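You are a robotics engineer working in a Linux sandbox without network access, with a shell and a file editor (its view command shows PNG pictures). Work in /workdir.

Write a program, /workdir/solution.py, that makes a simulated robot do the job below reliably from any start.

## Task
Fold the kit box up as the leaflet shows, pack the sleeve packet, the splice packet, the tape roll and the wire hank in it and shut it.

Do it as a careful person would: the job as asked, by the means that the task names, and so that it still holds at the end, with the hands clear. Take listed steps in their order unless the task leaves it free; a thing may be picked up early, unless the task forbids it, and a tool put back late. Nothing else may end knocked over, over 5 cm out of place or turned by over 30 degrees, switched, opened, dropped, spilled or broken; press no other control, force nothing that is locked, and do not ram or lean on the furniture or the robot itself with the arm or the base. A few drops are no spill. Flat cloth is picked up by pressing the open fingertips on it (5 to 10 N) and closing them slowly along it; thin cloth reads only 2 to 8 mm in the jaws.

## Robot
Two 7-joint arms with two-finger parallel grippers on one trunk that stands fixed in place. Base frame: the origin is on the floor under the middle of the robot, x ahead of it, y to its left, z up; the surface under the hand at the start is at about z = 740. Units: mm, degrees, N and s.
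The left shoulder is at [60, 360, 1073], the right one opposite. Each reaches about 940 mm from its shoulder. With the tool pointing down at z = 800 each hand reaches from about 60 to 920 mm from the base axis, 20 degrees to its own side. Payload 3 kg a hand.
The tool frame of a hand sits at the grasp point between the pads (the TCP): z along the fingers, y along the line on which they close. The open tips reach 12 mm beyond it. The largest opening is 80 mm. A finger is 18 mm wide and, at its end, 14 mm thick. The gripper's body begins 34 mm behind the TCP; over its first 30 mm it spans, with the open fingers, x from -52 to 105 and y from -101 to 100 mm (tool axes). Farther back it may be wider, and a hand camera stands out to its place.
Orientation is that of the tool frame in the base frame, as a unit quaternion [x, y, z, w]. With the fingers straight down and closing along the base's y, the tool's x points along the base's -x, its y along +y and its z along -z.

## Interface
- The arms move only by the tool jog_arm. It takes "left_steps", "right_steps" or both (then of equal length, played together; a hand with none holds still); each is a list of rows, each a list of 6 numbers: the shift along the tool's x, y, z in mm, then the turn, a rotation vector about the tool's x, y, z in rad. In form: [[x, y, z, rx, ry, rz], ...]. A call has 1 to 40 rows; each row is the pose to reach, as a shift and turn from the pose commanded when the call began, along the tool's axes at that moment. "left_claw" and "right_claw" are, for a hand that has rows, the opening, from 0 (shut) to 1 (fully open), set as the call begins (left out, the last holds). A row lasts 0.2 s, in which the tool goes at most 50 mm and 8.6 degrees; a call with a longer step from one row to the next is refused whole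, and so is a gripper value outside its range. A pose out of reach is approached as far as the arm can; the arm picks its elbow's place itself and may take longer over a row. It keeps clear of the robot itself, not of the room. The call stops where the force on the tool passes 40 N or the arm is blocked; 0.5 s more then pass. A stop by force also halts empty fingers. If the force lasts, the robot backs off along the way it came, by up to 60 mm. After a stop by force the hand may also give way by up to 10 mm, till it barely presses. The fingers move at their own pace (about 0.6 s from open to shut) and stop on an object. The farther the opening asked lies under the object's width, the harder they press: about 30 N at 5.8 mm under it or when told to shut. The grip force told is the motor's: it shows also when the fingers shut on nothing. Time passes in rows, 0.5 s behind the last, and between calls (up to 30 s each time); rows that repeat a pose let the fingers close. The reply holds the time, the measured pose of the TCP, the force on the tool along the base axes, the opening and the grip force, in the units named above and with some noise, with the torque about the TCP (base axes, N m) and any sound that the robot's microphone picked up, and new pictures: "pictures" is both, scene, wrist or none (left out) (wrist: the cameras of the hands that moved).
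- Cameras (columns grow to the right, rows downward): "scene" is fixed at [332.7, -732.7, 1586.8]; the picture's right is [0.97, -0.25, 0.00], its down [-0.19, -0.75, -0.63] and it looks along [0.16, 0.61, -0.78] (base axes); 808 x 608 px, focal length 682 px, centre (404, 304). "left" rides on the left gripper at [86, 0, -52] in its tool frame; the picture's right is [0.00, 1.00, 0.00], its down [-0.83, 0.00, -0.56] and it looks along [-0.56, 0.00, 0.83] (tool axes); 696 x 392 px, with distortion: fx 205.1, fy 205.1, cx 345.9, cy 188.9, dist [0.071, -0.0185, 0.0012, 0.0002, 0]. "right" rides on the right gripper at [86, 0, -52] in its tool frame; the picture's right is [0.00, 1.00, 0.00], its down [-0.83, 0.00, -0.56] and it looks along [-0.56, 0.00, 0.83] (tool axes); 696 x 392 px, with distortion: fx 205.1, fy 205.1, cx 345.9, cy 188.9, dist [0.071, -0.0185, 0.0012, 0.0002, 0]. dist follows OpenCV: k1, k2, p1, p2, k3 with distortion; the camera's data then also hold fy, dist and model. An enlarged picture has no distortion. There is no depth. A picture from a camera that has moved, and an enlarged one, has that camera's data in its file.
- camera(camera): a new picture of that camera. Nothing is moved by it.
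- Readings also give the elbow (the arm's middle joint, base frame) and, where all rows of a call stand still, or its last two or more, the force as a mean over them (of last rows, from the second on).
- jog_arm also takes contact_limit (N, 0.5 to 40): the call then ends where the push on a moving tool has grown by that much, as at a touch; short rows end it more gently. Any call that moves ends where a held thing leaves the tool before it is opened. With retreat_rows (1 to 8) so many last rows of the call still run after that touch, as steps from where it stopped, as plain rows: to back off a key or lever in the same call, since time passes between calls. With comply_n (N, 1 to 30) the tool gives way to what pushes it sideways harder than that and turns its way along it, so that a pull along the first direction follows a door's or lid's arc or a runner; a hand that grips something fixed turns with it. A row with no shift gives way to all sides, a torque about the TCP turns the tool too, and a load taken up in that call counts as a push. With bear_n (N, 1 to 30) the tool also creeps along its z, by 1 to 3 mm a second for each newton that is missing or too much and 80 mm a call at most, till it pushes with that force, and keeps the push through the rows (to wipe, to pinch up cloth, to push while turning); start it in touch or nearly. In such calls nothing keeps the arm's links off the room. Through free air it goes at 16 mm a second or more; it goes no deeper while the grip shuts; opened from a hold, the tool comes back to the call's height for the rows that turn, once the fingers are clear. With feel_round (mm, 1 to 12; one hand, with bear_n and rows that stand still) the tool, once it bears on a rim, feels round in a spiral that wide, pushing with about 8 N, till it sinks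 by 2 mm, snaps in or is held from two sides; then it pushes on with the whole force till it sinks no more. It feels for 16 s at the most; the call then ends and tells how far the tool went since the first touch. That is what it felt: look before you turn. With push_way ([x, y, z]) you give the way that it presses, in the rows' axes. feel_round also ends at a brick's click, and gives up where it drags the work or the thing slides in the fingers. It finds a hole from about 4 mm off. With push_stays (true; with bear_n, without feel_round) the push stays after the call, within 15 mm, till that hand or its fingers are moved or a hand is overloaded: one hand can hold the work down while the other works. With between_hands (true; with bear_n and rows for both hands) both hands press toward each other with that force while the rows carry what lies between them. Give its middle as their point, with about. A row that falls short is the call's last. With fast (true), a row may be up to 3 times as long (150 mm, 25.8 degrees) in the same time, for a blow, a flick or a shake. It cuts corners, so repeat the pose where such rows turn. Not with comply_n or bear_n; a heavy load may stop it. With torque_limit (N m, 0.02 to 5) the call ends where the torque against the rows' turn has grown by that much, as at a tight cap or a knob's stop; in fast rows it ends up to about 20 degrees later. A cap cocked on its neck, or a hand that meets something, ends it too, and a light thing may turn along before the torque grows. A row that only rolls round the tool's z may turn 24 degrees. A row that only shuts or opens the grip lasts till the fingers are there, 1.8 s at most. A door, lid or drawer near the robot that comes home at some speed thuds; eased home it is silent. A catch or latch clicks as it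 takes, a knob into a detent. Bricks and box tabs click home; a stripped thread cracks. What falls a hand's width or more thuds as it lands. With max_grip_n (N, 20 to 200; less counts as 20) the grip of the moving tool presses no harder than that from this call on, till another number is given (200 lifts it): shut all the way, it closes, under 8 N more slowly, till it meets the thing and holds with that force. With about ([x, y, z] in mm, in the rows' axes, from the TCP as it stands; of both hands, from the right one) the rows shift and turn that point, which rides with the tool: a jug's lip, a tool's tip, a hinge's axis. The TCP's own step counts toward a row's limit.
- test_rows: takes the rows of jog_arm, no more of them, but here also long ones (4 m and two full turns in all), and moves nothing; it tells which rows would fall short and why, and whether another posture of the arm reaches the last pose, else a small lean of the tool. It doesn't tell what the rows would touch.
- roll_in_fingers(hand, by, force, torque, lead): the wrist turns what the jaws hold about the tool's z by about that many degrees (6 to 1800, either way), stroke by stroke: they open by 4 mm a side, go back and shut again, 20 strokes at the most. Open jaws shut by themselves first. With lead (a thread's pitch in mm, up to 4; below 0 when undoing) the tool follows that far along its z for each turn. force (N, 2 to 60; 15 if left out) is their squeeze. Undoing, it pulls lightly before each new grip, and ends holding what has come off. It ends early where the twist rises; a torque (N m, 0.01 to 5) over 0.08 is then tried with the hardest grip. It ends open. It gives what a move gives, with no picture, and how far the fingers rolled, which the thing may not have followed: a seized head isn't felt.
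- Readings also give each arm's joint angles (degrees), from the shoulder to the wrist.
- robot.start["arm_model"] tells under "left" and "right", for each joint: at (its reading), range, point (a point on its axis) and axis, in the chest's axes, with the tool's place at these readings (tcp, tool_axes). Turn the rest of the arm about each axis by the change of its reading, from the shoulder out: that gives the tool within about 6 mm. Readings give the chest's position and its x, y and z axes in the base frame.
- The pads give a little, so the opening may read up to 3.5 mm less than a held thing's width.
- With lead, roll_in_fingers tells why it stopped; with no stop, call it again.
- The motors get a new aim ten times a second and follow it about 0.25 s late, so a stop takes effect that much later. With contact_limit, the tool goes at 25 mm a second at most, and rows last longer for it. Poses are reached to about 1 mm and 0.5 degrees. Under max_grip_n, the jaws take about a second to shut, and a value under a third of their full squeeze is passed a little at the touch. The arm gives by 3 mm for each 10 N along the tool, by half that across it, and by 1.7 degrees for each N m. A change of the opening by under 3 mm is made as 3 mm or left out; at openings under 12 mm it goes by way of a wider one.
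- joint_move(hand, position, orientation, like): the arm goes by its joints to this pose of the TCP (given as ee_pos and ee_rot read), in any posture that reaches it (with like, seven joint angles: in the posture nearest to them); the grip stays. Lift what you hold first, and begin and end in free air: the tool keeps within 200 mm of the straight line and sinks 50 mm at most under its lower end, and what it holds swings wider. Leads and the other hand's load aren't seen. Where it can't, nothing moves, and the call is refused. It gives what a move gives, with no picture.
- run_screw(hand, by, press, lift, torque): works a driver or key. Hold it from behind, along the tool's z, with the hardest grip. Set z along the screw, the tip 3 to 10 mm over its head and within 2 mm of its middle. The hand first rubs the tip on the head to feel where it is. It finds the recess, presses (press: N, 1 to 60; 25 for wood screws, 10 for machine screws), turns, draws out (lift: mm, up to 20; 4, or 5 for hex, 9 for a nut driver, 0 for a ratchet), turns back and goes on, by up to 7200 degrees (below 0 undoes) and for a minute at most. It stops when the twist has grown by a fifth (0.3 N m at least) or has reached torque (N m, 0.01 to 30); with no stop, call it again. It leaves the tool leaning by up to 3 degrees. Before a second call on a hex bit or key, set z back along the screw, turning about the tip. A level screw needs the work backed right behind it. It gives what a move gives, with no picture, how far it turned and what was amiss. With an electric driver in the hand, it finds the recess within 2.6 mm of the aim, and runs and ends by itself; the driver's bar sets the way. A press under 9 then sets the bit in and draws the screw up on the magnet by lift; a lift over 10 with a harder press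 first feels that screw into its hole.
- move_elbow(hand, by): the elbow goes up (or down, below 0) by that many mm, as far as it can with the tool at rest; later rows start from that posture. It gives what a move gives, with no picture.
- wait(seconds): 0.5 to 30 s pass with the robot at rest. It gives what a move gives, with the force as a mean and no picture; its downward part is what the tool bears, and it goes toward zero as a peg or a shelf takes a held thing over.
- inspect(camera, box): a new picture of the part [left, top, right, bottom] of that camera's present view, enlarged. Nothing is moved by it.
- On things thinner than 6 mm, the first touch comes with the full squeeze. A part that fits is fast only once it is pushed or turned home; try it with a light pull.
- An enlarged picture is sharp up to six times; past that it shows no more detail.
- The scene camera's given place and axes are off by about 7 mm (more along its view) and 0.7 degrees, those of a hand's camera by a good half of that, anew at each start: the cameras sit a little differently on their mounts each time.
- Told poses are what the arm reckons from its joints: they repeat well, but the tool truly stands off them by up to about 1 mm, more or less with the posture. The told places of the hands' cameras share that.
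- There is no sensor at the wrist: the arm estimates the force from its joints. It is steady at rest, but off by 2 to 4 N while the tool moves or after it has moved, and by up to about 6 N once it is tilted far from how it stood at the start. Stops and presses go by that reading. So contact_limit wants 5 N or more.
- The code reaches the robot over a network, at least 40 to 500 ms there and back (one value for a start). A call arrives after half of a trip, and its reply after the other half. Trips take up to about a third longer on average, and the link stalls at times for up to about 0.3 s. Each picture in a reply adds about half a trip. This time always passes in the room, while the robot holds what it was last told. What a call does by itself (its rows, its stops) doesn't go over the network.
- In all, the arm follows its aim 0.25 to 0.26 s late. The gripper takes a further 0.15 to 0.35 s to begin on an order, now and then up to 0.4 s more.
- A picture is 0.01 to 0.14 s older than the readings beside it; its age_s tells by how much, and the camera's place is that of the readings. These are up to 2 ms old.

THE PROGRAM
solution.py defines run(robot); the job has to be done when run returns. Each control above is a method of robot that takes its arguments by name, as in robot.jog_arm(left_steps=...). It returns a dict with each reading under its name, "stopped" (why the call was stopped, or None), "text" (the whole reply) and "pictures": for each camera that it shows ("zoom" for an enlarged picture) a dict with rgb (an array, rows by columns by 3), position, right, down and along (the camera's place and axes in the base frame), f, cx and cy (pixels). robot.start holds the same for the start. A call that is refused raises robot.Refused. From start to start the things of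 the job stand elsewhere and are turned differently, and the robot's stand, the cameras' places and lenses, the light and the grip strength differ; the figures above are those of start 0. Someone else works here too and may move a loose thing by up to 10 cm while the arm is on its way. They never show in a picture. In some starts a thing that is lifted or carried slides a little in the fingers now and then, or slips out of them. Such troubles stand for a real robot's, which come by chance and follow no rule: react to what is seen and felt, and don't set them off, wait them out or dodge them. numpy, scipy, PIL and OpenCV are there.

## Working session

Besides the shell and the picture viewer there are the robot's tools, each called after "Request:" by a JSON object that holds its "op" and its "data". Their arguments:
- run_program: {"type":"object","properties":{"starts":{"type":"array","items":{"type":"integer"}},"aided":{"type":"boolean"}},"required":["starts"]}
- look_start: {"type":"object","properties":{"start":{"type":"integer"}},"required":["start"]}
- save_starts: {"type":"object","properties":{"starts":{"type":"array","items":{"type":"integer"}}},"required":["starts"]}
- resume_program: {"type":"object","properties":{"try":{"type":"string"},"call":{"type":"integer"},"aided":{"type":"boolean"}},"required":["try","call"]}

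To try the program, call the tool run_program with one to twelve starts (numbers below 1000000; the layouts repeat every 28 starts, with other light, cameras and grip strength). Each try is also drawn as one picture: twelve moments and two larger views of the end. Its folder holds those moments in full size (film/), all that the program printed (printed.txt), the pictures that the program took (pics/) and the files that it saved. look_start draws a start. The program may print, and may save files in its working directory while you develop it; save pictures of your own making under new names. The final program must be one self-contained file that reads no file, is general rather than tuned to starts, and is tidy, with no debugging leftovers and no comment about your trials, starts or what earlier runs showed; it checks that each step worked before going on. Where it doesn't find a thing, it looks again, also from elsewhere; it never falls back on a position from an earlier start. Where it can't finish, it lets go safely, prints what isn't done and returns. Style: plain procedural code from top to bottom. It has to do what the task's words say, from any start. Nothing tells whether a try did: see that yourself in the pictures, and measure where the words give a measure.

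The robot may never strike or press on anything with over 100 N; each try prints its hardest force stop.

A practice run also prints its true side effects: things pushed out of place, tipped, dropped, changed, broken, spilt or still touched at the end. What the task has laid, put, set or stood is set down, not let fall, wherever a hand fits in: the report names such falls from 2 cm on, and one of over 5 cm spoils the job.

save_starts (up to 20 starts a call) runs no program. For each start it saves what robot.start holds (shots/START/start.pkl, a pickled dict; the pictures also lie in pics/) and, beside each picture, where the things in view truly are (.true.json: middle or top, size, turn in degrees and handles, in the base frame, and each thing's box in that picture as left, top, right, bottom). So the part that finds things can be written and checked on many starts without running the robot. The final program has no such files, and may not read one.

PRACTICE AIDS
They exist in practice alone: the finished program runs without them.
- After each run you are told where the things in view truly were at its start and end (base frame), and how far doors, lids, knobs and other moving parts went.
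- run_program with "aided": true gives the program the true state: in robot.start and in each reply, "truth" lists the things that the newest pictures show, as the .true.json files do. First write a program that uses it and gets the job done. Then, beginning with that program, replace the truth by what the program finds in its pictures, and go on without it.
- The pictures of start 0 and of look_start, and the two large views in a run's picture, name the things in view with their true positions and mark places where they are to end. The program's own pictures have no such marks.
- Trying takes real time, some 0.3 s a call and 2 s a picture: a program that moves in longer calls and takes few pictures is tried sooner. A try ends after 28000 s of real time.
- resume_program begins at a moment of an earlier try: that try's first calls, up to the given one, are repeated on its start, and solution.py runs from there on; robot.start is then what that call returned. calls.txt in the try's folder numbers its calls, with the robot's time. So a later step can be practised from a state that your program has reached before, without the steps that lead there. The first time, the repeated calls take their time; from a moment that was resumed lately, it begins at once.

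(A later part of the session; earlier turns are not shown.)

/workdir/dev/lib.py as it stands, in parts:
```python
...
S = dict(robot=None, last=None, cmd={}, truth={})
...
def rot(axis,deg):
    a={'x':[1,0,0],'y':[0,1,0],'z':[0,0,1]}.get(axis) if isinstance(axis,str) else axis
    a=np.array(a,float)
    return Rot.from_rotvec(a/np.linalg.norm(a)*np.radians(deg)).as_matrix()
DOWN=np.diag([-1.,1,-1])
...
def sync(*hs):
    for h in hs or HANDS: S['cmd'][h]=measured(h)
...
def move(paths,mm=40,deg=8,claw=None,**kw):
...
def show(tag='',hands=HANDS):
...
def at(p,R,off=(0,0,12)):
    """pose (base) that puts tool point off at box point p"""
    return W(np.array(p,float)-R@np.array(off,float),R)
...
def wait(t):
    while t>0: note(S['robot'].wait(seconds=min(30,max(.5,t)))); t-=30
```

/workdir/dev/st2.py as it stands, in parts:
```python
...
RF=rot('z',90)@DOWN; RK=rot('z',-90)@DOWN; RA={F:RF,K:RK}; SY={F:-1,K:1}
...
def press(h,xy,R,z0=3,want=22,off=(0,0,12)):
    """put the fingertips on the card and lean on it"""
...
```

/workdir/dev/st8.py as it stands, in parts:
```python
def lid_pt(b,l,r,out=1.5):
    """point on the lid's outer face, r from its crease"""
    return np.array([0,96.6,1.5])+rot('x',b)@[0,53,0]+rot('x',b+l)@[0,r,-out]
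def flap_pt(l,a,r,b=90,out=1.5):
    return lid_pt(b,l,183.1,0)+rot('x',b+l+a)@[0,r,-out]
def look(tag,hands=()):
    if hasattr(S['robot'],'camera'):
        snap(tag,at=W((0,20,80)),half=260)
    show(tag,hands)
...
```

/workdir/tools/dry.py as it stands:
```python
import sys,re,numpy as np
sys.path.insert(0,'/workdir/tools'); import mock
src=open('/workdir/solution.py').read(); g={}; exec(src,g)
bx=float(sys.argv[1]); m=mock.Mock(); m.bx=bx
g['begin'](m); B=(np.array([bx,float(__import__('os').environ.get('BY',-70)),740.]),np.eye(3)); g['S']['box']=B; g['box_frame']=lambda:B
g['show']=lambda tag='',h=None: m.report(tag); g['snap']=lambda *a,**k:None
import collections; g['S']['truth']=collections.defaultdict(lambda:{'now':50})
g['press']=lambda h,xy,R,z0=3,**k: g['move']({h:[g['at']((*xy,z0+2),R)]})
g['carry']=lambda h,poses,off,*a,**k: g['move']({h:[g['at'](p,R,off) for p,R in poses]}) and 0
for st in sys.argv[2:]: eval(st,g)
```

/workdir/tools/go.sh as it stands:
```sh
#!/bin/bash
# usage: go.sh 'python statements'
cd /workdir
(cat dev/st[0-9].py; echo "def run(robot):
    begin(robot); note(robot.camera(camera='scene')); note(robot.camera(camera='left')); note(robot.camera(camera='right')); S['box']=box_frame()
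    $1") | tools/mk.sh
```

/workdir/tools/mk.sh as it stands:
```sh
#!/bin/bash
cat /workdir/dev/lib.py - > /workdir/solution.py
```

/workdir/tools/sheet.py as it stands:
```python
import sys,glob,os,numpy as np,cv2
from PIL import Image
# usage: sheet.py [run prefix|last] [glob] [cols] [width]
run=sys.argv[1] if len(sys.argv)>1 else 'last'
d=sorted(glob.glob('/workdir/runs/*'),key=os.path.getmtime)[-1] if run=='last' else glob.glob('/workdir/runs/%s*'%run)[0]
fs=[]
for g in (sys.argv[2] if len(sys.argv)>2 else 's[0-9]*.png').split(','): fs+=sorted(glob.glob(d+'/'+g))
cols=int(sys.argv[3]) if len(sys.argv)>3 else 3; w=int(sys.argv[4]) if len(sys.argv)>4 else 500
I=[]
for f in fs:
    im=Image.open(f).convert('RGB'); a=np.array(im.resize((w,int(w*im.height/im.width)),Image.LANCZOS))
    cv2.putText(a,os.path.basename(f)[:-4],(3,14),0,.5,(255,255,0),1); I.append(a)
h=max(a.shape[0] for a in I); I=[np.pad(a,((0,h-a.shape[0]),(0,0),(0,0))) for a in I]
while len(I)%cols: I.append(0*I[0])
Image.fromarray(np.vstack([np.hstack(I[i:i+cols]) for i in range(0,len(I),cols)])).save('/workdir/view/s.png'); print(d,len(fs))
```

View /workdir/view/s.png

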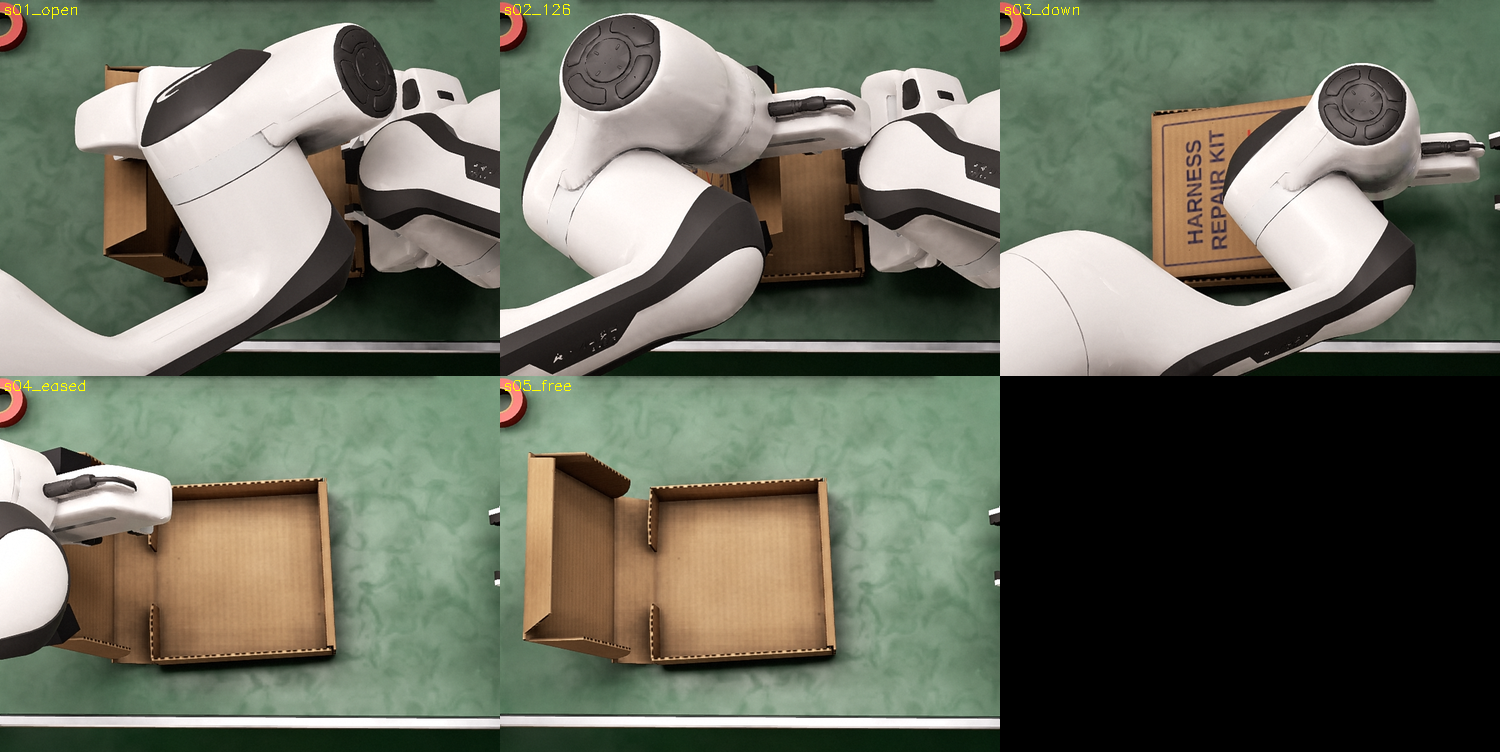

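```bash
cd /workdir
cat >> dev/st8.py <<'E'
def stage8b():
    Ro=rot('x',40)@RF; Rl=lambda a:rot('x',-a)@DOWN
    P=lambda b,l,lean:at(lid_pt(b,l,85.5),Rl(lean),(0,-54.5,12)) if lean<180-b-l else at(lid_pt(b,l,71),Rl(lean),(0,-40,12))
    move({F:[at((0,-86,100),Ro)],K:[at((0,300,280),Rl(40)),at((0,230,118),Rl(50),(0,-54.5,12))]},claw={F:50,K:80}); press(F,(0,-86),Ro,z0=56,want=14)
    move({K:[P(*a) for a in ((40,37,50),(55,38,50),(70,39,50),(82,40,48),(90,42,46))]},mm=10); look('132',[K,F])
    Rf=rot('x',28)@RF; e=(-9,0,12)
    move({F:[at((0,-90,72),Ro),at((0,-170,85),Rf,e)]},mm=15); sync(F); show('F off',[K])
    move({K:[P(*a) for a in ((90,52,40),(90,63,34),(90,74,27))]},mm=5,deg=3); look('164',[K])
    move({F:[at(flap_pt(74,50,34),Rf,e)]},mm=15)
    for a in (70,88,103): move({F:[at(flap_pt(74,a,34),Rf,e)]},mm=3); look('tuck%d'%a,[K,F])
    move({K:[P(90,78,24)],F:[at(flap_pt(78,101,34),Rf,e)]},mm=2); look('in',[K,F])
    move({F:[at((0,-100,66),Rf,e),at((0,-200,100),Rf,e)]},mm=10); look('F away',[K])
    move({K:[P(90,84,18),P(90,90,12)]},mm=2,deg=2); look('180',[K])
    move({K:[P(90,93,10)]},mm=1); look('183',[K])
    move({F:[at((0,-60,100),RF)]}); press(F,(0,-60),RF,z0=56,want=10); look('pressed',[F,K])
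    p,R=S['cmd'][K]; move({K:[(p+[0,8,8],R),(p+[0,120,120],R)]},mm=10); look('K away',[F]); move({F:[at((0,-60,90),RF),at((0,-250,160),RF)]},mm=10); look('free'); wait(20); look('end')
E
tools/go.sh 'stage8b()'; for x in 556; do BY=-30 python tools/dry.py $x "move({K:[at((0,285,250),DOWN)],F:[at((0,-240,110),rot('x',12)@RF)]})" "show('go')" 'stage8b()'; echo; echo; done
```

```text
go: g80  low135 X3 | 132: g80  low26 X48 | F off: g80  low39 X39 | 164: g80  low42 X28 | tuck70: g80  low52 X32 | tuck88: g74  low52 X36 | tuck103: g66  low52 X37 | in: g64  low47 X45 | F away: g71  low50 X43 | 180: g80  low58 X18 | 183: g80  low72 X18 | pressed: g3 l5/l5@16.1 low73 X33 | K away: g4 l5/l5@17.0 low77 X33 | free: g80  low112 X28 | end: g99  low999 X-556 | 
```

```bash
cd /workdir && sed -i "s/move({F:\[at((0,-60,100),RF)\]}); press(F,(0,-60),RF,z0=56,want=10)/Rp=rot('x',15)@RF; move({F:[at((0,-60,100),Rp)]}); press(F,(0,-60),Rp,z0=56,want=10)/; s/move({F:\[at((0,-60,90),RF),at((0,-250,160),RF)\]},mm=10)/move({F:[at((0,-60,90),Rp),at((0,-250,160),Rp)]},mm=10)/" dev/st8.py && tools/go.sh 'stage8b()' && grep -c Rp solution.py
```

```text
2
```

Request:
{"op": "resume_program", "data": {"try": "048_start10", "call": 264, "aided": true}}

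```text
start 10: the program ran to its end; ended at 666 s after 41 calls; force stops 0; side effects: none; picture: runs/049_start10/film.png
truly, at the start (base frame, mm): kit box middle [556.0, -53.0, 741.0], turned 1.0 degrees; sleeve packet middle [791.0, -521.0, 750.0], turned -171.0 degrees; kit box inside top [556.0, -52.0, 743.0], turned 1.0 degrees; splice packet middle [490.0, -382.0, 750.0], turned -66.0 degrees; tape roll middle [764.0, 256.0, 749.0], turned 157.0 degrees; wire hank middle [847.0, 332.0, 750.0], turned -176.0 degrees; kit box inner wall middle [558.0, -236.0, 741.0], turned to -0.0 degrees (shut 90.0, open 0.0); kit box wall top middle [558.0, -206.0, 741.0], turned to -0.0 degrees (shut 90.0, open 0.0); kit box front wall middle [558.0, -176.0, 741.0], turned to -0.0 degrees (shut 90.0, open 0.0); kit box lid middle [553.0, 188.0, 741.0], turned to 0.0 degrees (shut 90.0, open 0.0); kit box right front ear middle [676.0, -174.0, 741.0], turned to -0.0 degrees (shut 90.0, open 0.0); kit box lid flap middle [552.0, 301.0, 741.0], turned to 0.0 degrees (shut 90.0, open 0.0); kit box right lid wing middle [661.0, 193.0, 741.0], turned to 0.0 degrees (shut 90.0, open 0.0); kit box left lid wing middle [445.0, 190.0, 741.0], turned to 0.0 degrees (shut 90.0, open 0.0); kit box back wall middle [555.0, 70.0, 741.0], turned to -0.0 degrees (shut 90.0, open 0.0); kit box left front ear middle [440.0, -177.0, 741.0], turned to -0.0 degrees (shut 90.0, open 0.0)
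truly, at the end (base frame, mm): kit box middle [563.0, -28.0, 742.0], turned 4.0 degrees; sleeve packet middle [791.0, -521.0, 750.0], turned -171.0 degrees; kit box inside top [563.0, -27.0, 743.0], turned 4.0 degrees; splice packet middle [490.0, -382.0, 750.0], turned -66.0 degrees; tape roll middle [764.0, 256.0, 749.0], turned 157.0 degrees; wire hank middle [847.0, 332.0, 750.0], turned -176.0 degrees; kit box back wall middle [556.0, 69.0, 768.0], turned to 87.7 degrees (shut 90.0, open 0.0); kit box left back ear middle [494.0, 60.0, 768.0], turned to 89.5 degrees (shut 90.0, open 0.0); kit box wall top middle [570.0, -122.0, 795.0], turned to 82.3 degrees (shut 90.0, open 0.0); kit box front wall middle [570.0, -125.0, 768.0], turned to 89.5 degrees (shut 90.0, open 0.0); kit box inner wall middle [569.0, -118.0, 769.0], turned to 96.9 degrees (shut 90.0, open 0.0); kit box lid middle [562.0, -21.0, 791.0], turned to 94.3 degrees (shut 90.0, open 0.0); kit box lid flap middle [569.0, -113.0, 766.0], turned to 85.5 degrees (shut 90.0, open 0.0); kit box left front ear middle [507.0, -126.0, 768.0], turned to 89.6 degrees (shut 90.0, open 0.0); kit box right lid wing middle [650.0, -18.0, 770.0], turned to 88.4 degrees (shut 90.0, open 0.0); kit box right side middle [654.0, -22.0, 768.0], turned to 89.6 degrees (shut 90.0, open 0.0)
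truly, parts that move: kit box inner wall turns from 90 (shut) to 0 (open) degrees: -0 at the start, -0 to 98.2 on the way, 96.9 at the end; kit box wall top turns from 90 (shut) to 0 (open) degrees: -0 at the start, -0 to 82.3 on the way, 82.3 at the end; kit box front wall turns from 90 (shut) to 0 (open) degrees: -0 at the start, -0 to 89.6 on the way, 89.5 at the end; kit box lid turns from 90 (shut) to 0 (open) degrees: 0 at the start, -1.4 to 94.4 on the way, 94.3 at the end; kit box right front ear turns from 90 (shut) to 0 (open) degrees: -0 at the start, -0 to -0 on the way, -0 at the end; kit box lid flap turns from 90 (shut) to 0 (open) degrees: 0 at the start, 0 to 93.6 on the way, 85.5 at the end; kit box right lid wing turns from 90 (shut) to 0 (open) degrees: 0 at the start, 0 to 88.8 on the way, 88.4 at the end; kit box left lid wing turns from 90 (shut) to 0 (open) degrees: 0 at the start, 0 to 90.1 on the way, 89.3 at the end
press 1 14 132 t=597 Lf=90 Lb=89 Rb=89 F=90 T=82 I=97 B=80 Lid=57 Lw=90 Rw=89 Fl=58 box[0, 0, 1] y4 t0 |l [0.3, 79.0, 79.1] F[-1.3, 1.8, 3.0] w80 |r [0.9, -86.1, 62.4] F[-2.9, 2.9, 14.6] w50
F off t=600 Rs=89 B=79 box[0, -3, 1] y4 t0 |l [0.6, 78.8, 79.2] F[-0.4, 2.0, 2.9] w80
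164 t=603 Lb=90 Rb=90 B=88 Lid=75 box[1, -6, 1] y4 t0 |l [0.9, 65.3, 57.5] F[0.4, 1.4, 3.7] w80
tuck70 t=607 B=88 Lid=77 Fl=62 box[-1, 2, 2] y4 t0 |l [1.1, 65.4, 57.2] F[-0.2, 0.6, 2.2] w80 |r [0.2, -108.3, 74.4] F[0.3, -0.8, 3.0] w50
tuck88 t=609 B=88 Fl=80 box[-1, 2, 1] y4 t0 |l [1.0, 65.7, 57.3] F[-0.5, 2.2, 2.8] w80 |r [-0.1, -99.3, 68.9] F[-0.5, -1.9, 3.9] w50
tuck103 t=611 B=86 Lid=79 Fl=94 box[-1, 2, 1] y4 t0 |l [1.0, 65.7, 57.3] F[-0.5, 3.2, 2.3] w80 |r [-0.1, -90.7, 67.8] F[-1.6, -1.2, 1.1] w50
in t=614 Lid=82 Fl=92 box[-1, 2, 1] y4 t0 |l [0.6, 64.9, 54.4] F[-0.6, 2.9, 4.0] w80 |r [0.5, -92.7, 57.4] F[0.2, 1.1, 8.5] w50
F away t=618 Ls=89 Rs=89 box[-1, 1, 1] y4 t0 |l [0.9, 64.7, 54.3] F[0.3, 0.9, 3.1] w80
180 t=621 B=88 Lid=93 Lw=89 box[-2, 1, 1] y4 t0 |l [0.9, 66.1, 47.9] F[-0.5, 0.9, 3.6] w80
183 t=623 Lid=94 box[-1, 1, 1] y4 t0 |l [0.7, 65.8, 46.6] F[-2.4, 1.0, 5.7] w80
press 3 9 pressed t=633 Fl=85 box[-1, 1, 1] y4 t0 |r [-0.4, -59.4, 52.4] F[-3.2, -1.0, 9.7] w50 |l [0.8, 65.8, 46.4] F[-1.2, 1.6, 6.9] w80
K away t=638  box[-1, 1, 1] y4 t0 |r [-0.3, -59.4, 52.4] F[-2.9, -1.1, 9.3] w50
free t=644  box[-1, 1, 2] y4 t0
end t=666  box[-1, 1, 2] y4 t0
```

```bash
cd /workdir
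python tools/sheet.py 049 's01*.png,s02*,s05*,s07*,s09*,s13*' 3 500
```

```text
/workdir/runs/049_start10 6
```

View /workdir/view/s.png

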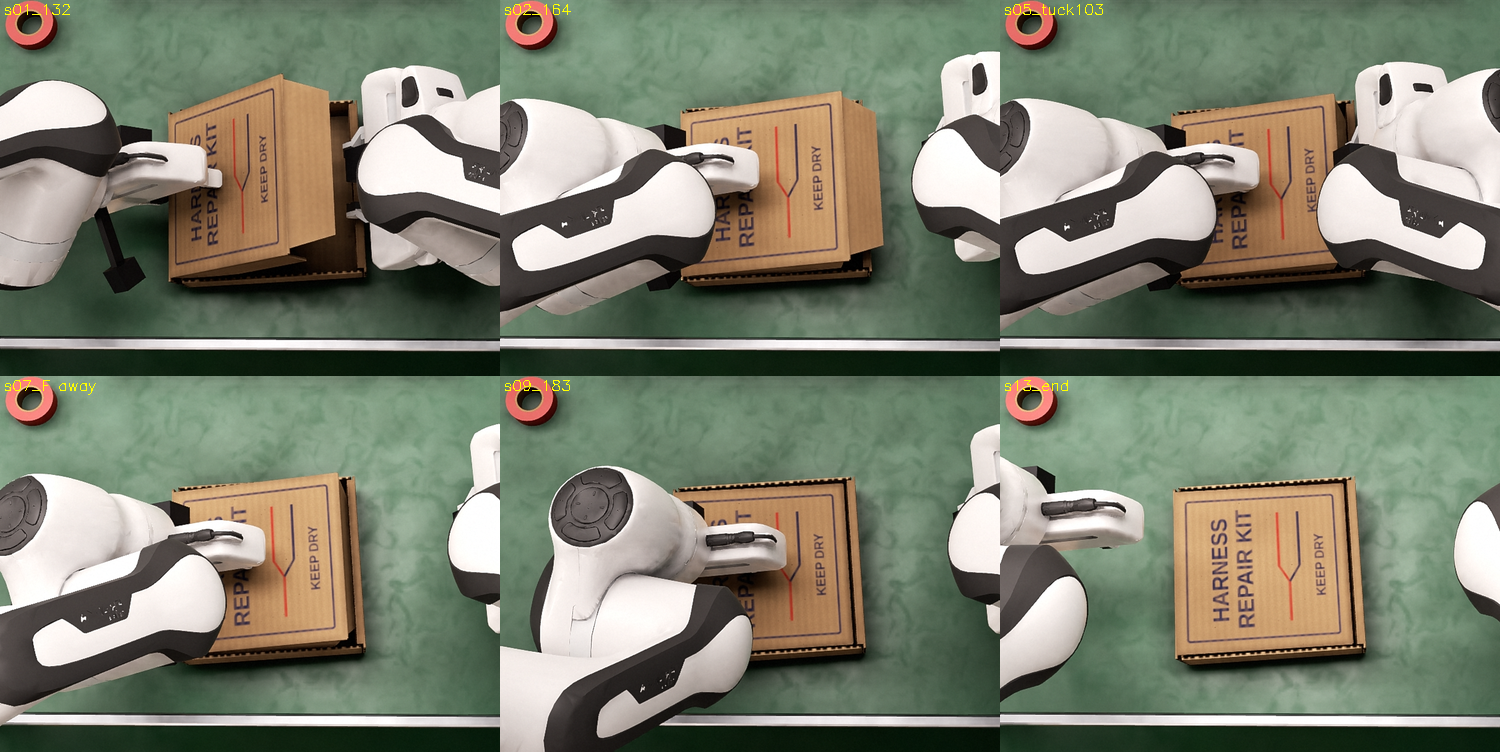

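```bash
cd /workdir
python - <<'E'
import json,glob,pickle,numpy as np
st=pickle.load(open('shots/0/start.pkl','rb'))
for h in ('left','right'): print(h,st['arm_model'][h]['range'])
print([k for k in st if k[:4] not in('left','righ')], st['pictures']['left'].keys())
sizes={}
for n in range(28):
    T={}
    for f in glob.glob(f'shots/{n}/pics/*.true.json'):
        d=json.load(open(f))
        for t in (d if isinstance(d,list) else d.get('things',d)): T[t['name']]=t
    for k,t in T.items(): sizes.setdefault(k,set()).add(tuple(np.round(t.get('size',[0])).astype(int).tolist()))
    s=pickle.load(open(f'shots/{n}/start.pkl','rb'))
    o='%d'%n
    for k in ('kit box','leaflet','sleeve packet','splice packet','tape roll','wire hank'):
        t=T.get(k); o+=' | '+('%d %d %d'%(*t['centre'][:2],t['yaw']) if t else '-')
    print(o,'| z',T['kit box']['centre'][2],'cam',np.round(s['pictures']['scene']['position']).astype(int).tolist())
print({k:v for k,v in sizes.items() if 'kit box ' not in k})
E
```

```text
left [[-164.0, 164.0], [-99.0, 99.0], [-164.0, 164.0], [6.0, 174.0], [-164.0, 164.0], [-33.0, 179.0], [-209.0, 119.0]]
right [[-164.0, 164.0], [-99.0, 99.0], [-164.0, 164.0], [6.0, 174.0], [-164.0, 164.0], [-33.0, 179.0], [-209.0, 119.0]]
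['stopped', 'text', 'time_s', 'chest position', 'chest axes', 'pictures', 'arm_model'] dict_keys(['position', 'right', 'down', 'along', 'f', 'cx', 'cy', 'fy', 'dist', 'model', 'age_s', 'rgb'])
0 | 554 7 12 | 842 -48 -82 | 474 -281 118 | 446 -434 -93 | 427 431 97 | 442 550 -9 | z 741.0 cam [333, -733, 1587]
1 | 559 43 174 | - | 747 -366 81 | 531 -458 -159 | 604 347 -108 | 592 471 151 | z 741.0 cam [154, -636, 1589]
2 | 492 -59 17 | 768 -84 -80 | 341 -433 -43 | 464 -354 -142 | 428 401 16 | 554 435 -95 | z 741.0 cam [-9, -50, 1847]
3 | 616 -90 37 | - | 592 -416 -115 | 831 -449 72 | 788 247 158 | 468 340 -121 | z 741.0 cam [298, -826, 1511]
4 | 537 -46 19 | - | 556 -479 104 | 719 -349 96 | 688 413 50 | 717 188 110 | z 741.0 cam [198, -64, 2188]
5 | 563 -153 3 | - | 869 -411 -21 | 721 -552 56 | 724 360 -77 | 831 208 -71 | z 741.0 cam [292, -2, 1834]
6 | 597 -143 15 | - | 623 -436 9 | 768 -448 166 | 737 123 -132 | 640 286 85 | z 741.0 cam [144, 873, 1595]
7 | 565 -48 -14 | - | 580 -452 102 | 432 -339 -78 | 816 285 47 | 549 452 64 | z 741.0 cam [127, -224, 2165]
8 | 472 -85 -14 | - | 566 -410 177 | 685 -216 29 | 506 394 75 | 389 362 177 | z 741.0 cam [20, -650, 1452]
9 | 514 -173 13 | - | 756 -418 9 | 689 -102 -91 | 550 339 -76 | 432 272 -15 | z 741.0 cam [-321, -1797, 2016]
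10 | 556 -53 1 | - | 791 -521 -171 | 490 -382 -66 | 764 256 157 | 847 332 -176 | z 741.0 cam [346, -136, 1883]
11 | 504 -26 1 | - | 412 -335 -104 | 580 -404 -16 | 557 467 -26 | 435 528 151 | z 741.0 cam [-127, 1808, 2276]
12 | 505 121 161 | - | 488 -335 68 | 338 -391 -161 | 679 385 2 | 364 383 33 | z 741.0 cam [215, 42, 1848]
13 | 399 79 -27 | 769 56 -77 | 368 -346 -99 | 507 -308 -86 | 333 365 -73 | 392 541 -33 | z 741.0 cam [223, -840, 1056]
14 | 641 -97 34 | - | 568 -496 4 | 690 -369 152 | 673 358 87 | 647 255 121 | z 741.0 cam [240, -635, 1534]
15 | 416 -109 1 | 776 -154 -86 | 408 -413 -135 | 611 -459 140 | 780 204 41 | 420 378 35 | z 741.0 cam [157, 48, 1814]
16 | 515 94 12 | - | 411 -319 10 | 628 -355 29 | 636 483 86 | 401 576 78 | z 741.0 cam [100, 863, 1538]
17 | 565 -164 16 | - | 497 -548 -155 | 612 -428 3 | 785 288 108 | - | z 741.0 cam [167, -1493, 1854]
18 | 486 -84 2 | - | 384 -433 86 | 675 -423 -77 | 555 378 62 | 334 357 144 | z 741.0 cam [126, 82, 1865]
19 | 591 -21 29 | - | 484 -477 109 | 523 -346 -76 | 721 309 80 | 704 444 -86 | z 741.0 cam [260, -794, 1544]
20 | 681 -63 12 | - | 571 -461 78 | 763 -356 -166 | 863 342 -163 | 621 385 170 | z 741.0 cam [238, -774, 1920]
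21 | 594 -164 -14 | - | 740 -504 -6 | 514 -504 18 | 737 323 -174 | 596 351 155 | z 741.0 cam [171, -1077, 1748]
22 | 568 -83 -4 | - | 850 -406 152 | 564 -400 131 | 736 341 98 | 493 312 74 | z 741.0 cam [312, -1184, 1558]
23 | 470 61 -28 | - | 465 -250 45 | 697 -274 -164 | 397 446 -84 | 510 473 -25 | z 741.0 cam [411, 926, 1377]
24 | 562 -59 -13 | - | 889 -224 77 | 533 -454 -76 | 781 370 -45 | 547 371 -137 | z 741.0 cam [233, 1028, 1613]
25 | 476 -2 5 | - | 543 -301 -64 | 677 -384 132 | 597 404 5 | 464 444 -168 | z 741.0 cam [296, -878, 1212]
26 | 490 -22 12 | - | 551 -308 -59 | 692 -336 64 | 728 259 144 | 694 444 -65 | z 741.0 cam [-67, -1537, 2331]
27 | 660 -97 5 | - | 646 -527 -8 | 772 -469 -58 | 699 424 7 | 549 406 16 | z 741.0 cam [-63, 1190, 1965]
{'kit box': {(183, 193, 3)}, 'sleeve packet': {(100, 40, 20)}, 'splice packet': {(70, 48, 21)}, 'tape roll': {(54, 54, 19)}, 'wire hank': {(108, 40, 20)}, 'leaflet': {(420, 193, 265)}}
```

```bash
cd /workdir && python - <<'E'
import pickle,numpy as np
from PIL import Image
I=[]
for n,h in ((5,'left'),(9,'right'),(13,'right'),(20,'left'),(24,'right'),(27,'right')):
    s=pickle.load(open(f'shots/{n}/start.pkl','rb')); I.append(s['pictures'][h]['rgb'])
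Image.fromarray(np.vstack([np.hstack(I[i:i+2]) for i in (0,2,4)])).save('view/s.png')
import collections
for n in range(28):
    s=pickle.load(open(f'shots/{n}/start.pkl','rb')); p=s['pictures']['left']
    print(n,np.round(s['left_ee_pos']).astype(int).tolist(),np.round(s['right_ee_pos']).astype(int).tolist(),p['rgb'].shape[:2],round(p['f']),end=' ; ')
E
```

```text
0 [567, 288, 1006] [648, -175, 1072] (392, 696) 205 ; 1 [585, 311, 1070] [650, -185, 1067] (392, 696) 205 ; 2 [626, 300, 1050] [541, -223, 1077] (392, 696) 205 ; 3 [617, 184, 1032] [538, -286, 1019] (392, 696) 205 ; 4 [571, 139, 1042] [610, -272, 1019] (392, 696) 205 ; 5 [582, 187, 1066] [570, -351, 996] (392, 696) 205 ; 6 [544, 145, 1011] [571, -365, 1025] (392, 696) 205 ; 7 [550, 222, 992] [572, -330, 1006] (392, 696) 205 ; 8 [503, 163, 1071] [564, -221, 1071] (392, 696) 205 ; 9 [503, 140, 1014] [508, -336, 1029] (392, 696) 205 ; 10 [570, 212, 1059] [610, -299, 1031] (392, 696) 205 ; 11 [478, 240, 990] [503, -146, 1038] (392, 696) 205 ; 12 [545, 387, 1036] [525, -210, 1068] (392, 696) 205 ; 13 [556, 381, 989] [624, -166, 996] (392, 696) 205 ; 14 [619, 139, 985] [537, -250, 973] (392, 696) 205 ; 15 [577, 156, 1065] [568, -349, 1004] (392, 696) 205 ; 16 [576, 394, 1026] [519, -144, 1053] (392, 696) 205 ; 17 [661, 111, 1011] [460, -302, 981] (392, 696) 205 ; 18 [537, 173, 972] [466, -311, 1028] (392, 696) 205 ; 19 [642, 188, 1008] [548, -213, 1072] (392, 696) 205 ; 20 [520, 141, 1071] [620, -318, 1017] (392, 696) 205 ; 21 [480, 66, 1001] [470, -352, 1042] (392, 696) 205 ; 22 [648, 232, 1012] [539, -288, 1044] (392, 696) 205 ; 23 [488, 295, 1048] [612, -191, 1045] (392, 696) 205 ; 24 [517, 185, 1080] [528, -206, 1077] (392, 696) 205 ; 25 [465, 256, 1004] [573, -256, 1044] (392, 696) 205 ; 26 [544, 213, 1007]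 [490, -246, 1076] (392, 696) 205 ; 27 [557, 163, 1005] [566, -276, 1042] (392, 696) 205 ; 
```

View /workdir/view/s.png

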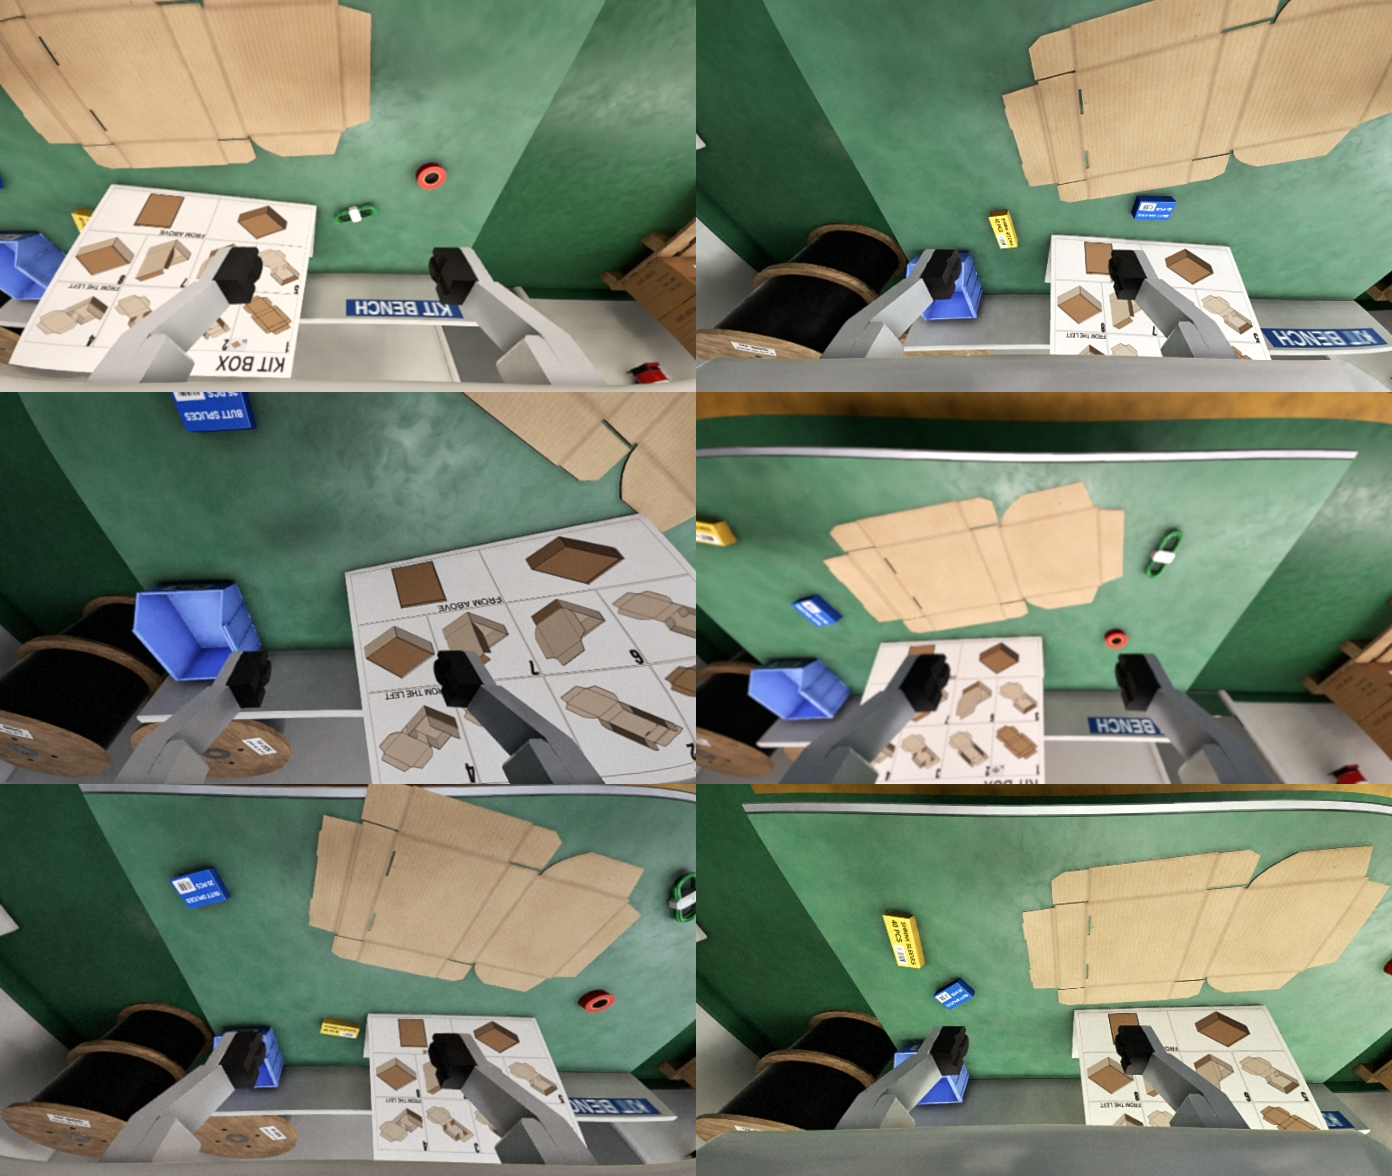

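```bash
cd /workdir && cat > tools/shots.py <<'E'
import json,glob,pickle,numpy as np
def load(n):
    T={}
    for f in glob.glob(f'/workdir/shots/{n}/pics/*.true.json'):
        d=json.load(open(f))
        for t in (d if isinstance(d,list) else d.get('things',d)): T[t['name']]=t
    return pickle.load(open(f'/workdir/shots/{n}/start.pkl','rb')),T
def proj(p,P):
    d=np.array(P)-p['position']; z=d@p['along']; x=d@p['right']/z; y=d@p['down']/z; r=x*x+y*y
    k=p.get('dist') or [0]*5; g=1+k[0]*r+k[1]*r*r+k[4]*r**3
    return (x*g+2*k[2]*x*y+k[3]*(r+2*x*x))*p['f']+p['cx'],(y*g+k[2]*(r+2*y*y)+2*k[3]*x*y)*p['f']+p['cy'],z,r
E
python - <<'E'
import sys; sys.path.insert(0,'tools'); from shots import *
import cv2
from PIL import Image
C=[]
for name,h,cnt in (('wire hank','left',20),('tape roll','left',10),('sleeve packet','right',10),('splice packet','right',10)):
    L=[]
    for n in range(28):
        s,T=load(n); p=s['pictures'][h]
        if name not in T: continue
        u,v,z,r=proj(p,T[name]['centre']); w=int(75/z*205)
        if z>0 and r<3 and w<u<696-w and w*.6<v<392-w:
            c=cv2.getRectSubPix(p['rgb'],(2*w,2*w),(u,v)); c=cv2.resize(c,(140,140),interpolation=cv2.INTER_CUBIC); cv2.putText(c,str(n),(2,12),0,.4,(255,255,0)); L.append(c)
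    L=L[:cnt]; L+=[0*L[0]]*(cnt-len(L)); C+=L
Image.fromarray(np.vstack([np.hstack(C[i:i+10]) for i in range(0,50,10)])).save('view/s.png')
print({(tuple(load(n)[0]['pictures'][h]['dist']),load(n)[0]['pictures'][h]['cx']) for n in range(6) for h in ('left','right')})
E
```

```text
Traceback (most recent call last):
  File "<stdin>", line 10, in <module>
  File "/workdir/tools/shots.py", line 10, in proj
    k=p.get('dist') or [0]*5; g=1+k[0]*r+k[1]*r*r+k[4]*r**3
      ^^^^^^^^^^^^^^^^^^^^^^
ValueError: The truth value of an array with more than one element is ambiguous. Use a.any() or a.all()
```

View /workdir/view/s.png

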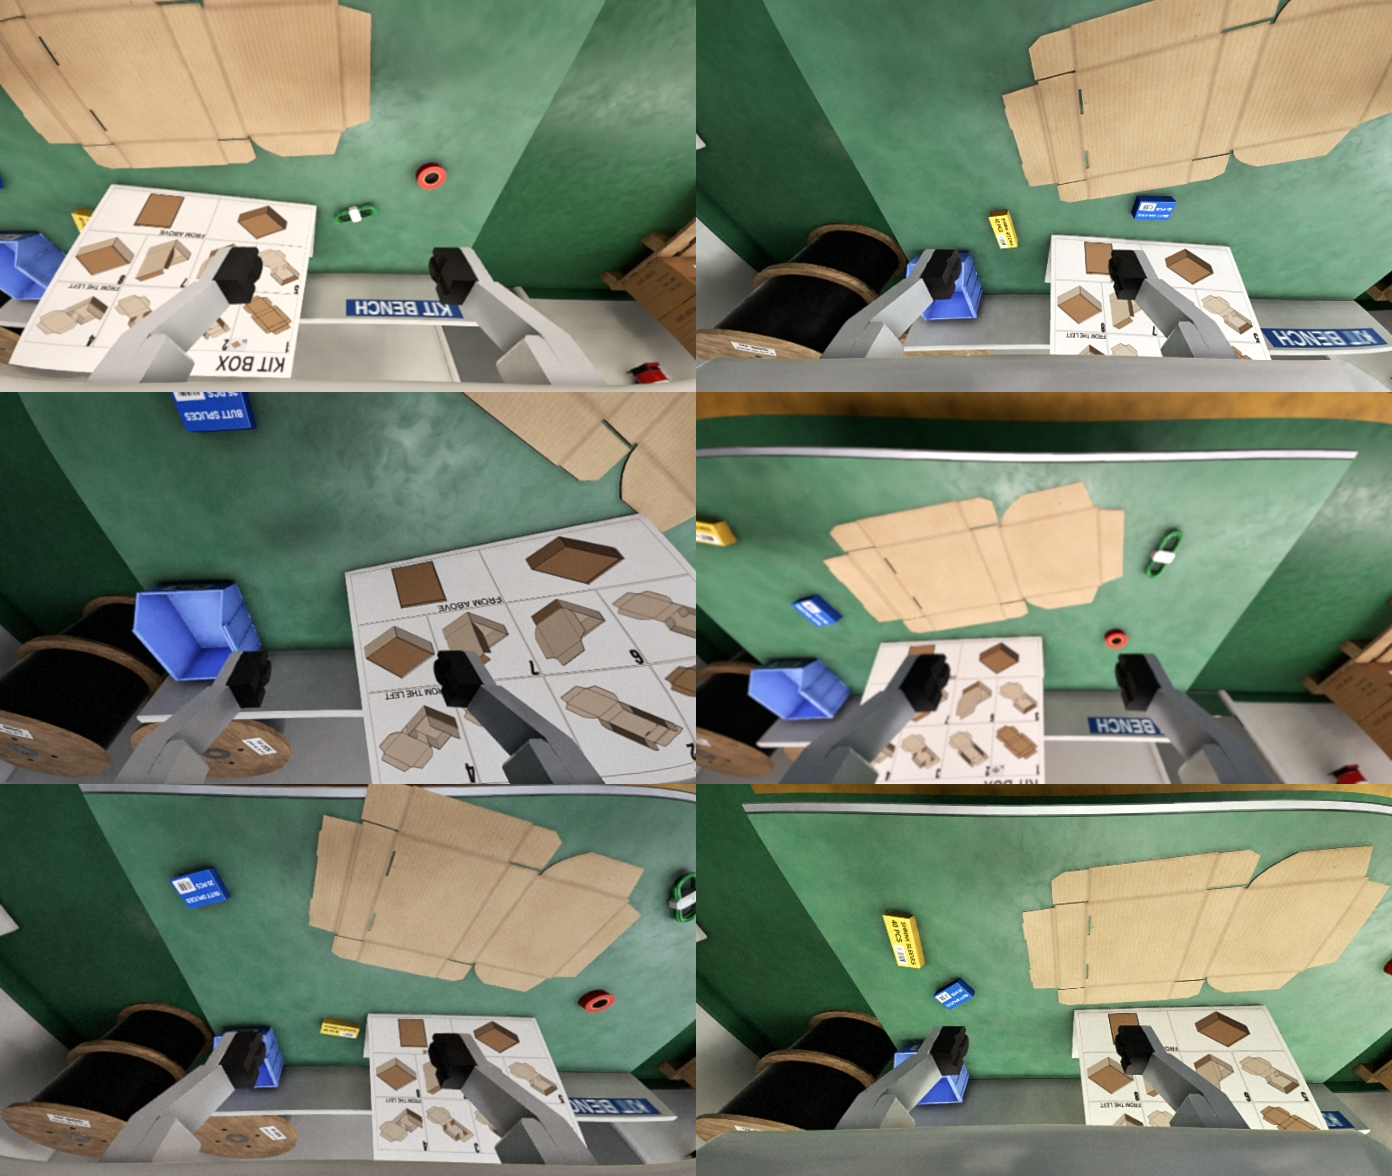

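```bash
cd /workdir && sed -i "s/k=p.get('dist') or \[0\]\*5/k=p.get('dist',[0]*5)/" tools/shots.py && python - <<'E'
import sys; sys.path.insert(0,'tools'); from shots import *
import cv2
from PIL import Image
C=[]
for name,h,cnt in (('wire hank','left',20),('tape roll','left',10),('sleeve packet','right',10),('splice packet','right',10)):
    L=[]
    for n in range(28):
        s,T=load(n); p=s['pictures'][h]
        if name not in T: continue
        u,v,z,r=proj(p,T[name]['centre']); w=int(75/z*205)
        if z>0 and r<3 and w<u<696-w and w*.6<v<392-w:
            c=cv2.getRectSubPix(p['rgb'],(2*w,2*w),(u,v)); c=cv2.resize(c,(130,130),interpolation=cv2.INTER_CUBIC); cv2.putText(c,str(n),(2,12),0,.4,(255,255,0)); L.append(c)
    L=L[:cnt]; L+=[0*L[0]]*(cnt-len(L)); C+=L
Image.fromarray(np.vstack([np.hstack(C[i:i+10]) for i in range(0,50,10)])).save('view/s.png')
print({(tuple(map(float,load(n)[0]['pictures'][h]['dist'])),load(n)[0]['pictures'][h]['cx']) for n in range(6) for h in ('left','right')})
E
cat tools/geo.py
```

```text
{((0.071, -0.0185, 0.0012, 0.0002, 0.0), 345.9)}
import json,pickle,numpy as np,collections
acc=collections.defaultdict(lambda: collections.defaultdict(list))
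for s in range(28):
  T={}
  for c in ['scene','left','right']:
    d=json.load(open(f'shots/{s}/pics/000_{c}.true.json'))
    T.update({t['name']:t for t in d['things']})
  c=np.array(T['kit box']['centre']); 
  a=T.get('kit box lid flap',T.get('kit box lid')); b=T.get('kit box inner wall',T.get('kit box front wall',T['kit box']))
  if a is None: continue
  v=np.array(a['centre'])-np.array(b['centre']); yaw=np.arctan2(v[1],v[0])-np.pi/2
  R=np.array([[np.cos(yaw),-np.sin(yaw),0],[np.sin(yaw),np.cos(yaw),0],[0,0,1]])
  for n,t in T.items():
    if 'pivot' in t:
        acc[n]['c'].append(R.T@(np.array(t['centre'])-c)); acc[n]['p'].append(R.T@(np.array(t['pivot'])-c)); acc[n]['a'].append(R.T@np.array(t['axis']))
        acc[n]['so'].append(t['shut_open'])
        if 'handles' in t: acc[n]['h'].append(R.T@(np.array(t['handles'][0])-c))
  if 'leaflet' in T: print(s,'leaflet',R.T@(np.array(T['leaflet']['centre'])-c), T['leaflet']['yaw']-np.degrees(yaw))
for n in sorted(acc):
    print(n,len(acc[n]['c']),{k:np.round(np.mean(v,0),1).tolist() for k,v in acc[n].items()}, np.std(acc[n]['p'],0).round(1))
```

View /workdir/view/s.png

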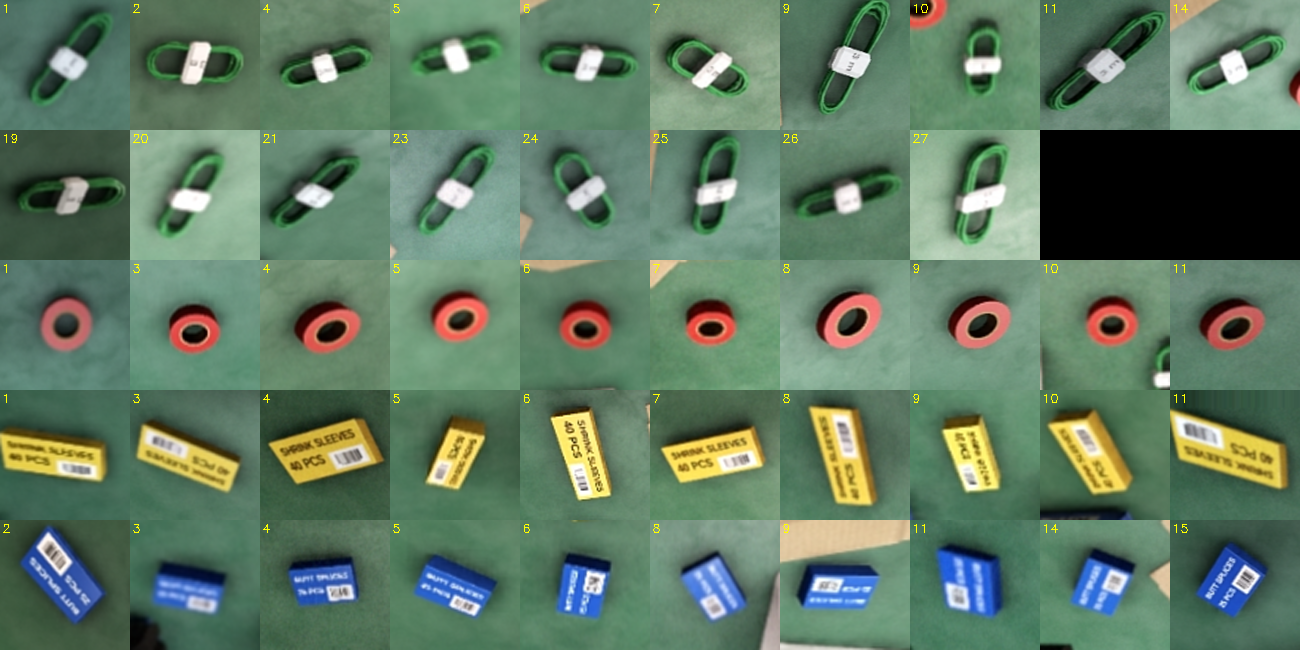

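```bash
cd /workdir && python - <<'E'
import sys; sys.path.insert(0,'tools'); from shots import *
import cv2,collections
acc=collections.defaultdict(list)
for n in range(28):
    s,T=load(n)
    for h in ('left','right'):
        p=s['pictures'][h]; im=cv2.GaussianBlur(p['rgb'].astype(np.float32),(0,0),.7)+8
        def smp(name,pts,tag=None,sel=None):
            if name not in T: return
            t=T[name]; c,sn=np.cos(np.radians(t['yaw'])),np.sin(np.radians(t['yaw'])); V=[]
            for x,y,z in pts:
                u,v,d,r=proj(p,[t['centre'][0]+c*x-sn*y,t['centre'][1]+sn*x+c*y,740+z])
                if d>0 and r<3 and 2<u<693 and 2<v<235: V.append(im[int(round(v)),int(round(u))])
            if len(V)>.8*len(pts):
                V=np.array(V); A=np.c_[np.log(V[:,0]/V[:,1]),np.log(V[:,2]/V[:,1]),V.max(1)]
                if sel: A=A[np.argsort(A[:,0]+A[:,1])[:int(len(A)*sel)]]
                acc[tag or name].append(np.median(A,0)); return acc[tag or name][-1]
        G=lambda a,b,z:[(x,y,z) for x in np.linspace(-a,a,15) for y in np.linspace(-b,b,15)]
        ring=lambda r,z:[(r*np.cos(t),r*np.sin(t),z) for t in np.arange(0,6.28,.1)]
        smp('kit box',G(80,80,3)); smp('kit box lid',G(60,60,3),'kit box'); smp('sleeve packet',G(42,14,20)); smp('splice packet',G(28,18,21)); smp('tape roll',ring(21,19))
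        smp('wire hank',G(5,10,20),'band'); w=smp('wire hank',G(52,20,14),'wire',.2); g=smp('wire hank',ring(70,0),'table')
        if w is not None and g is not None: acc['wire-table'].append(w-g)
        for k in ('tape roll','sleeve packet','splice packet'): smp(k,ring(75,0),'table')
for k,v in acc.items():
    v=np.array(v); print(k,len(v),'a',np.percentile(v[:,0],[0,10,50,90,100]).round(2),'b',np.percentile(v[:,1],[0,10,50,90,100]).round(2),'V',np.percentile(v[:,2],[0,50,100]).round())
E
```

```text
Traceback (most recent call last):
  File "<stdin>", line 20, in <module>
  File "<stdin>", line 10, in smp
KeyError: 'yaw'
```

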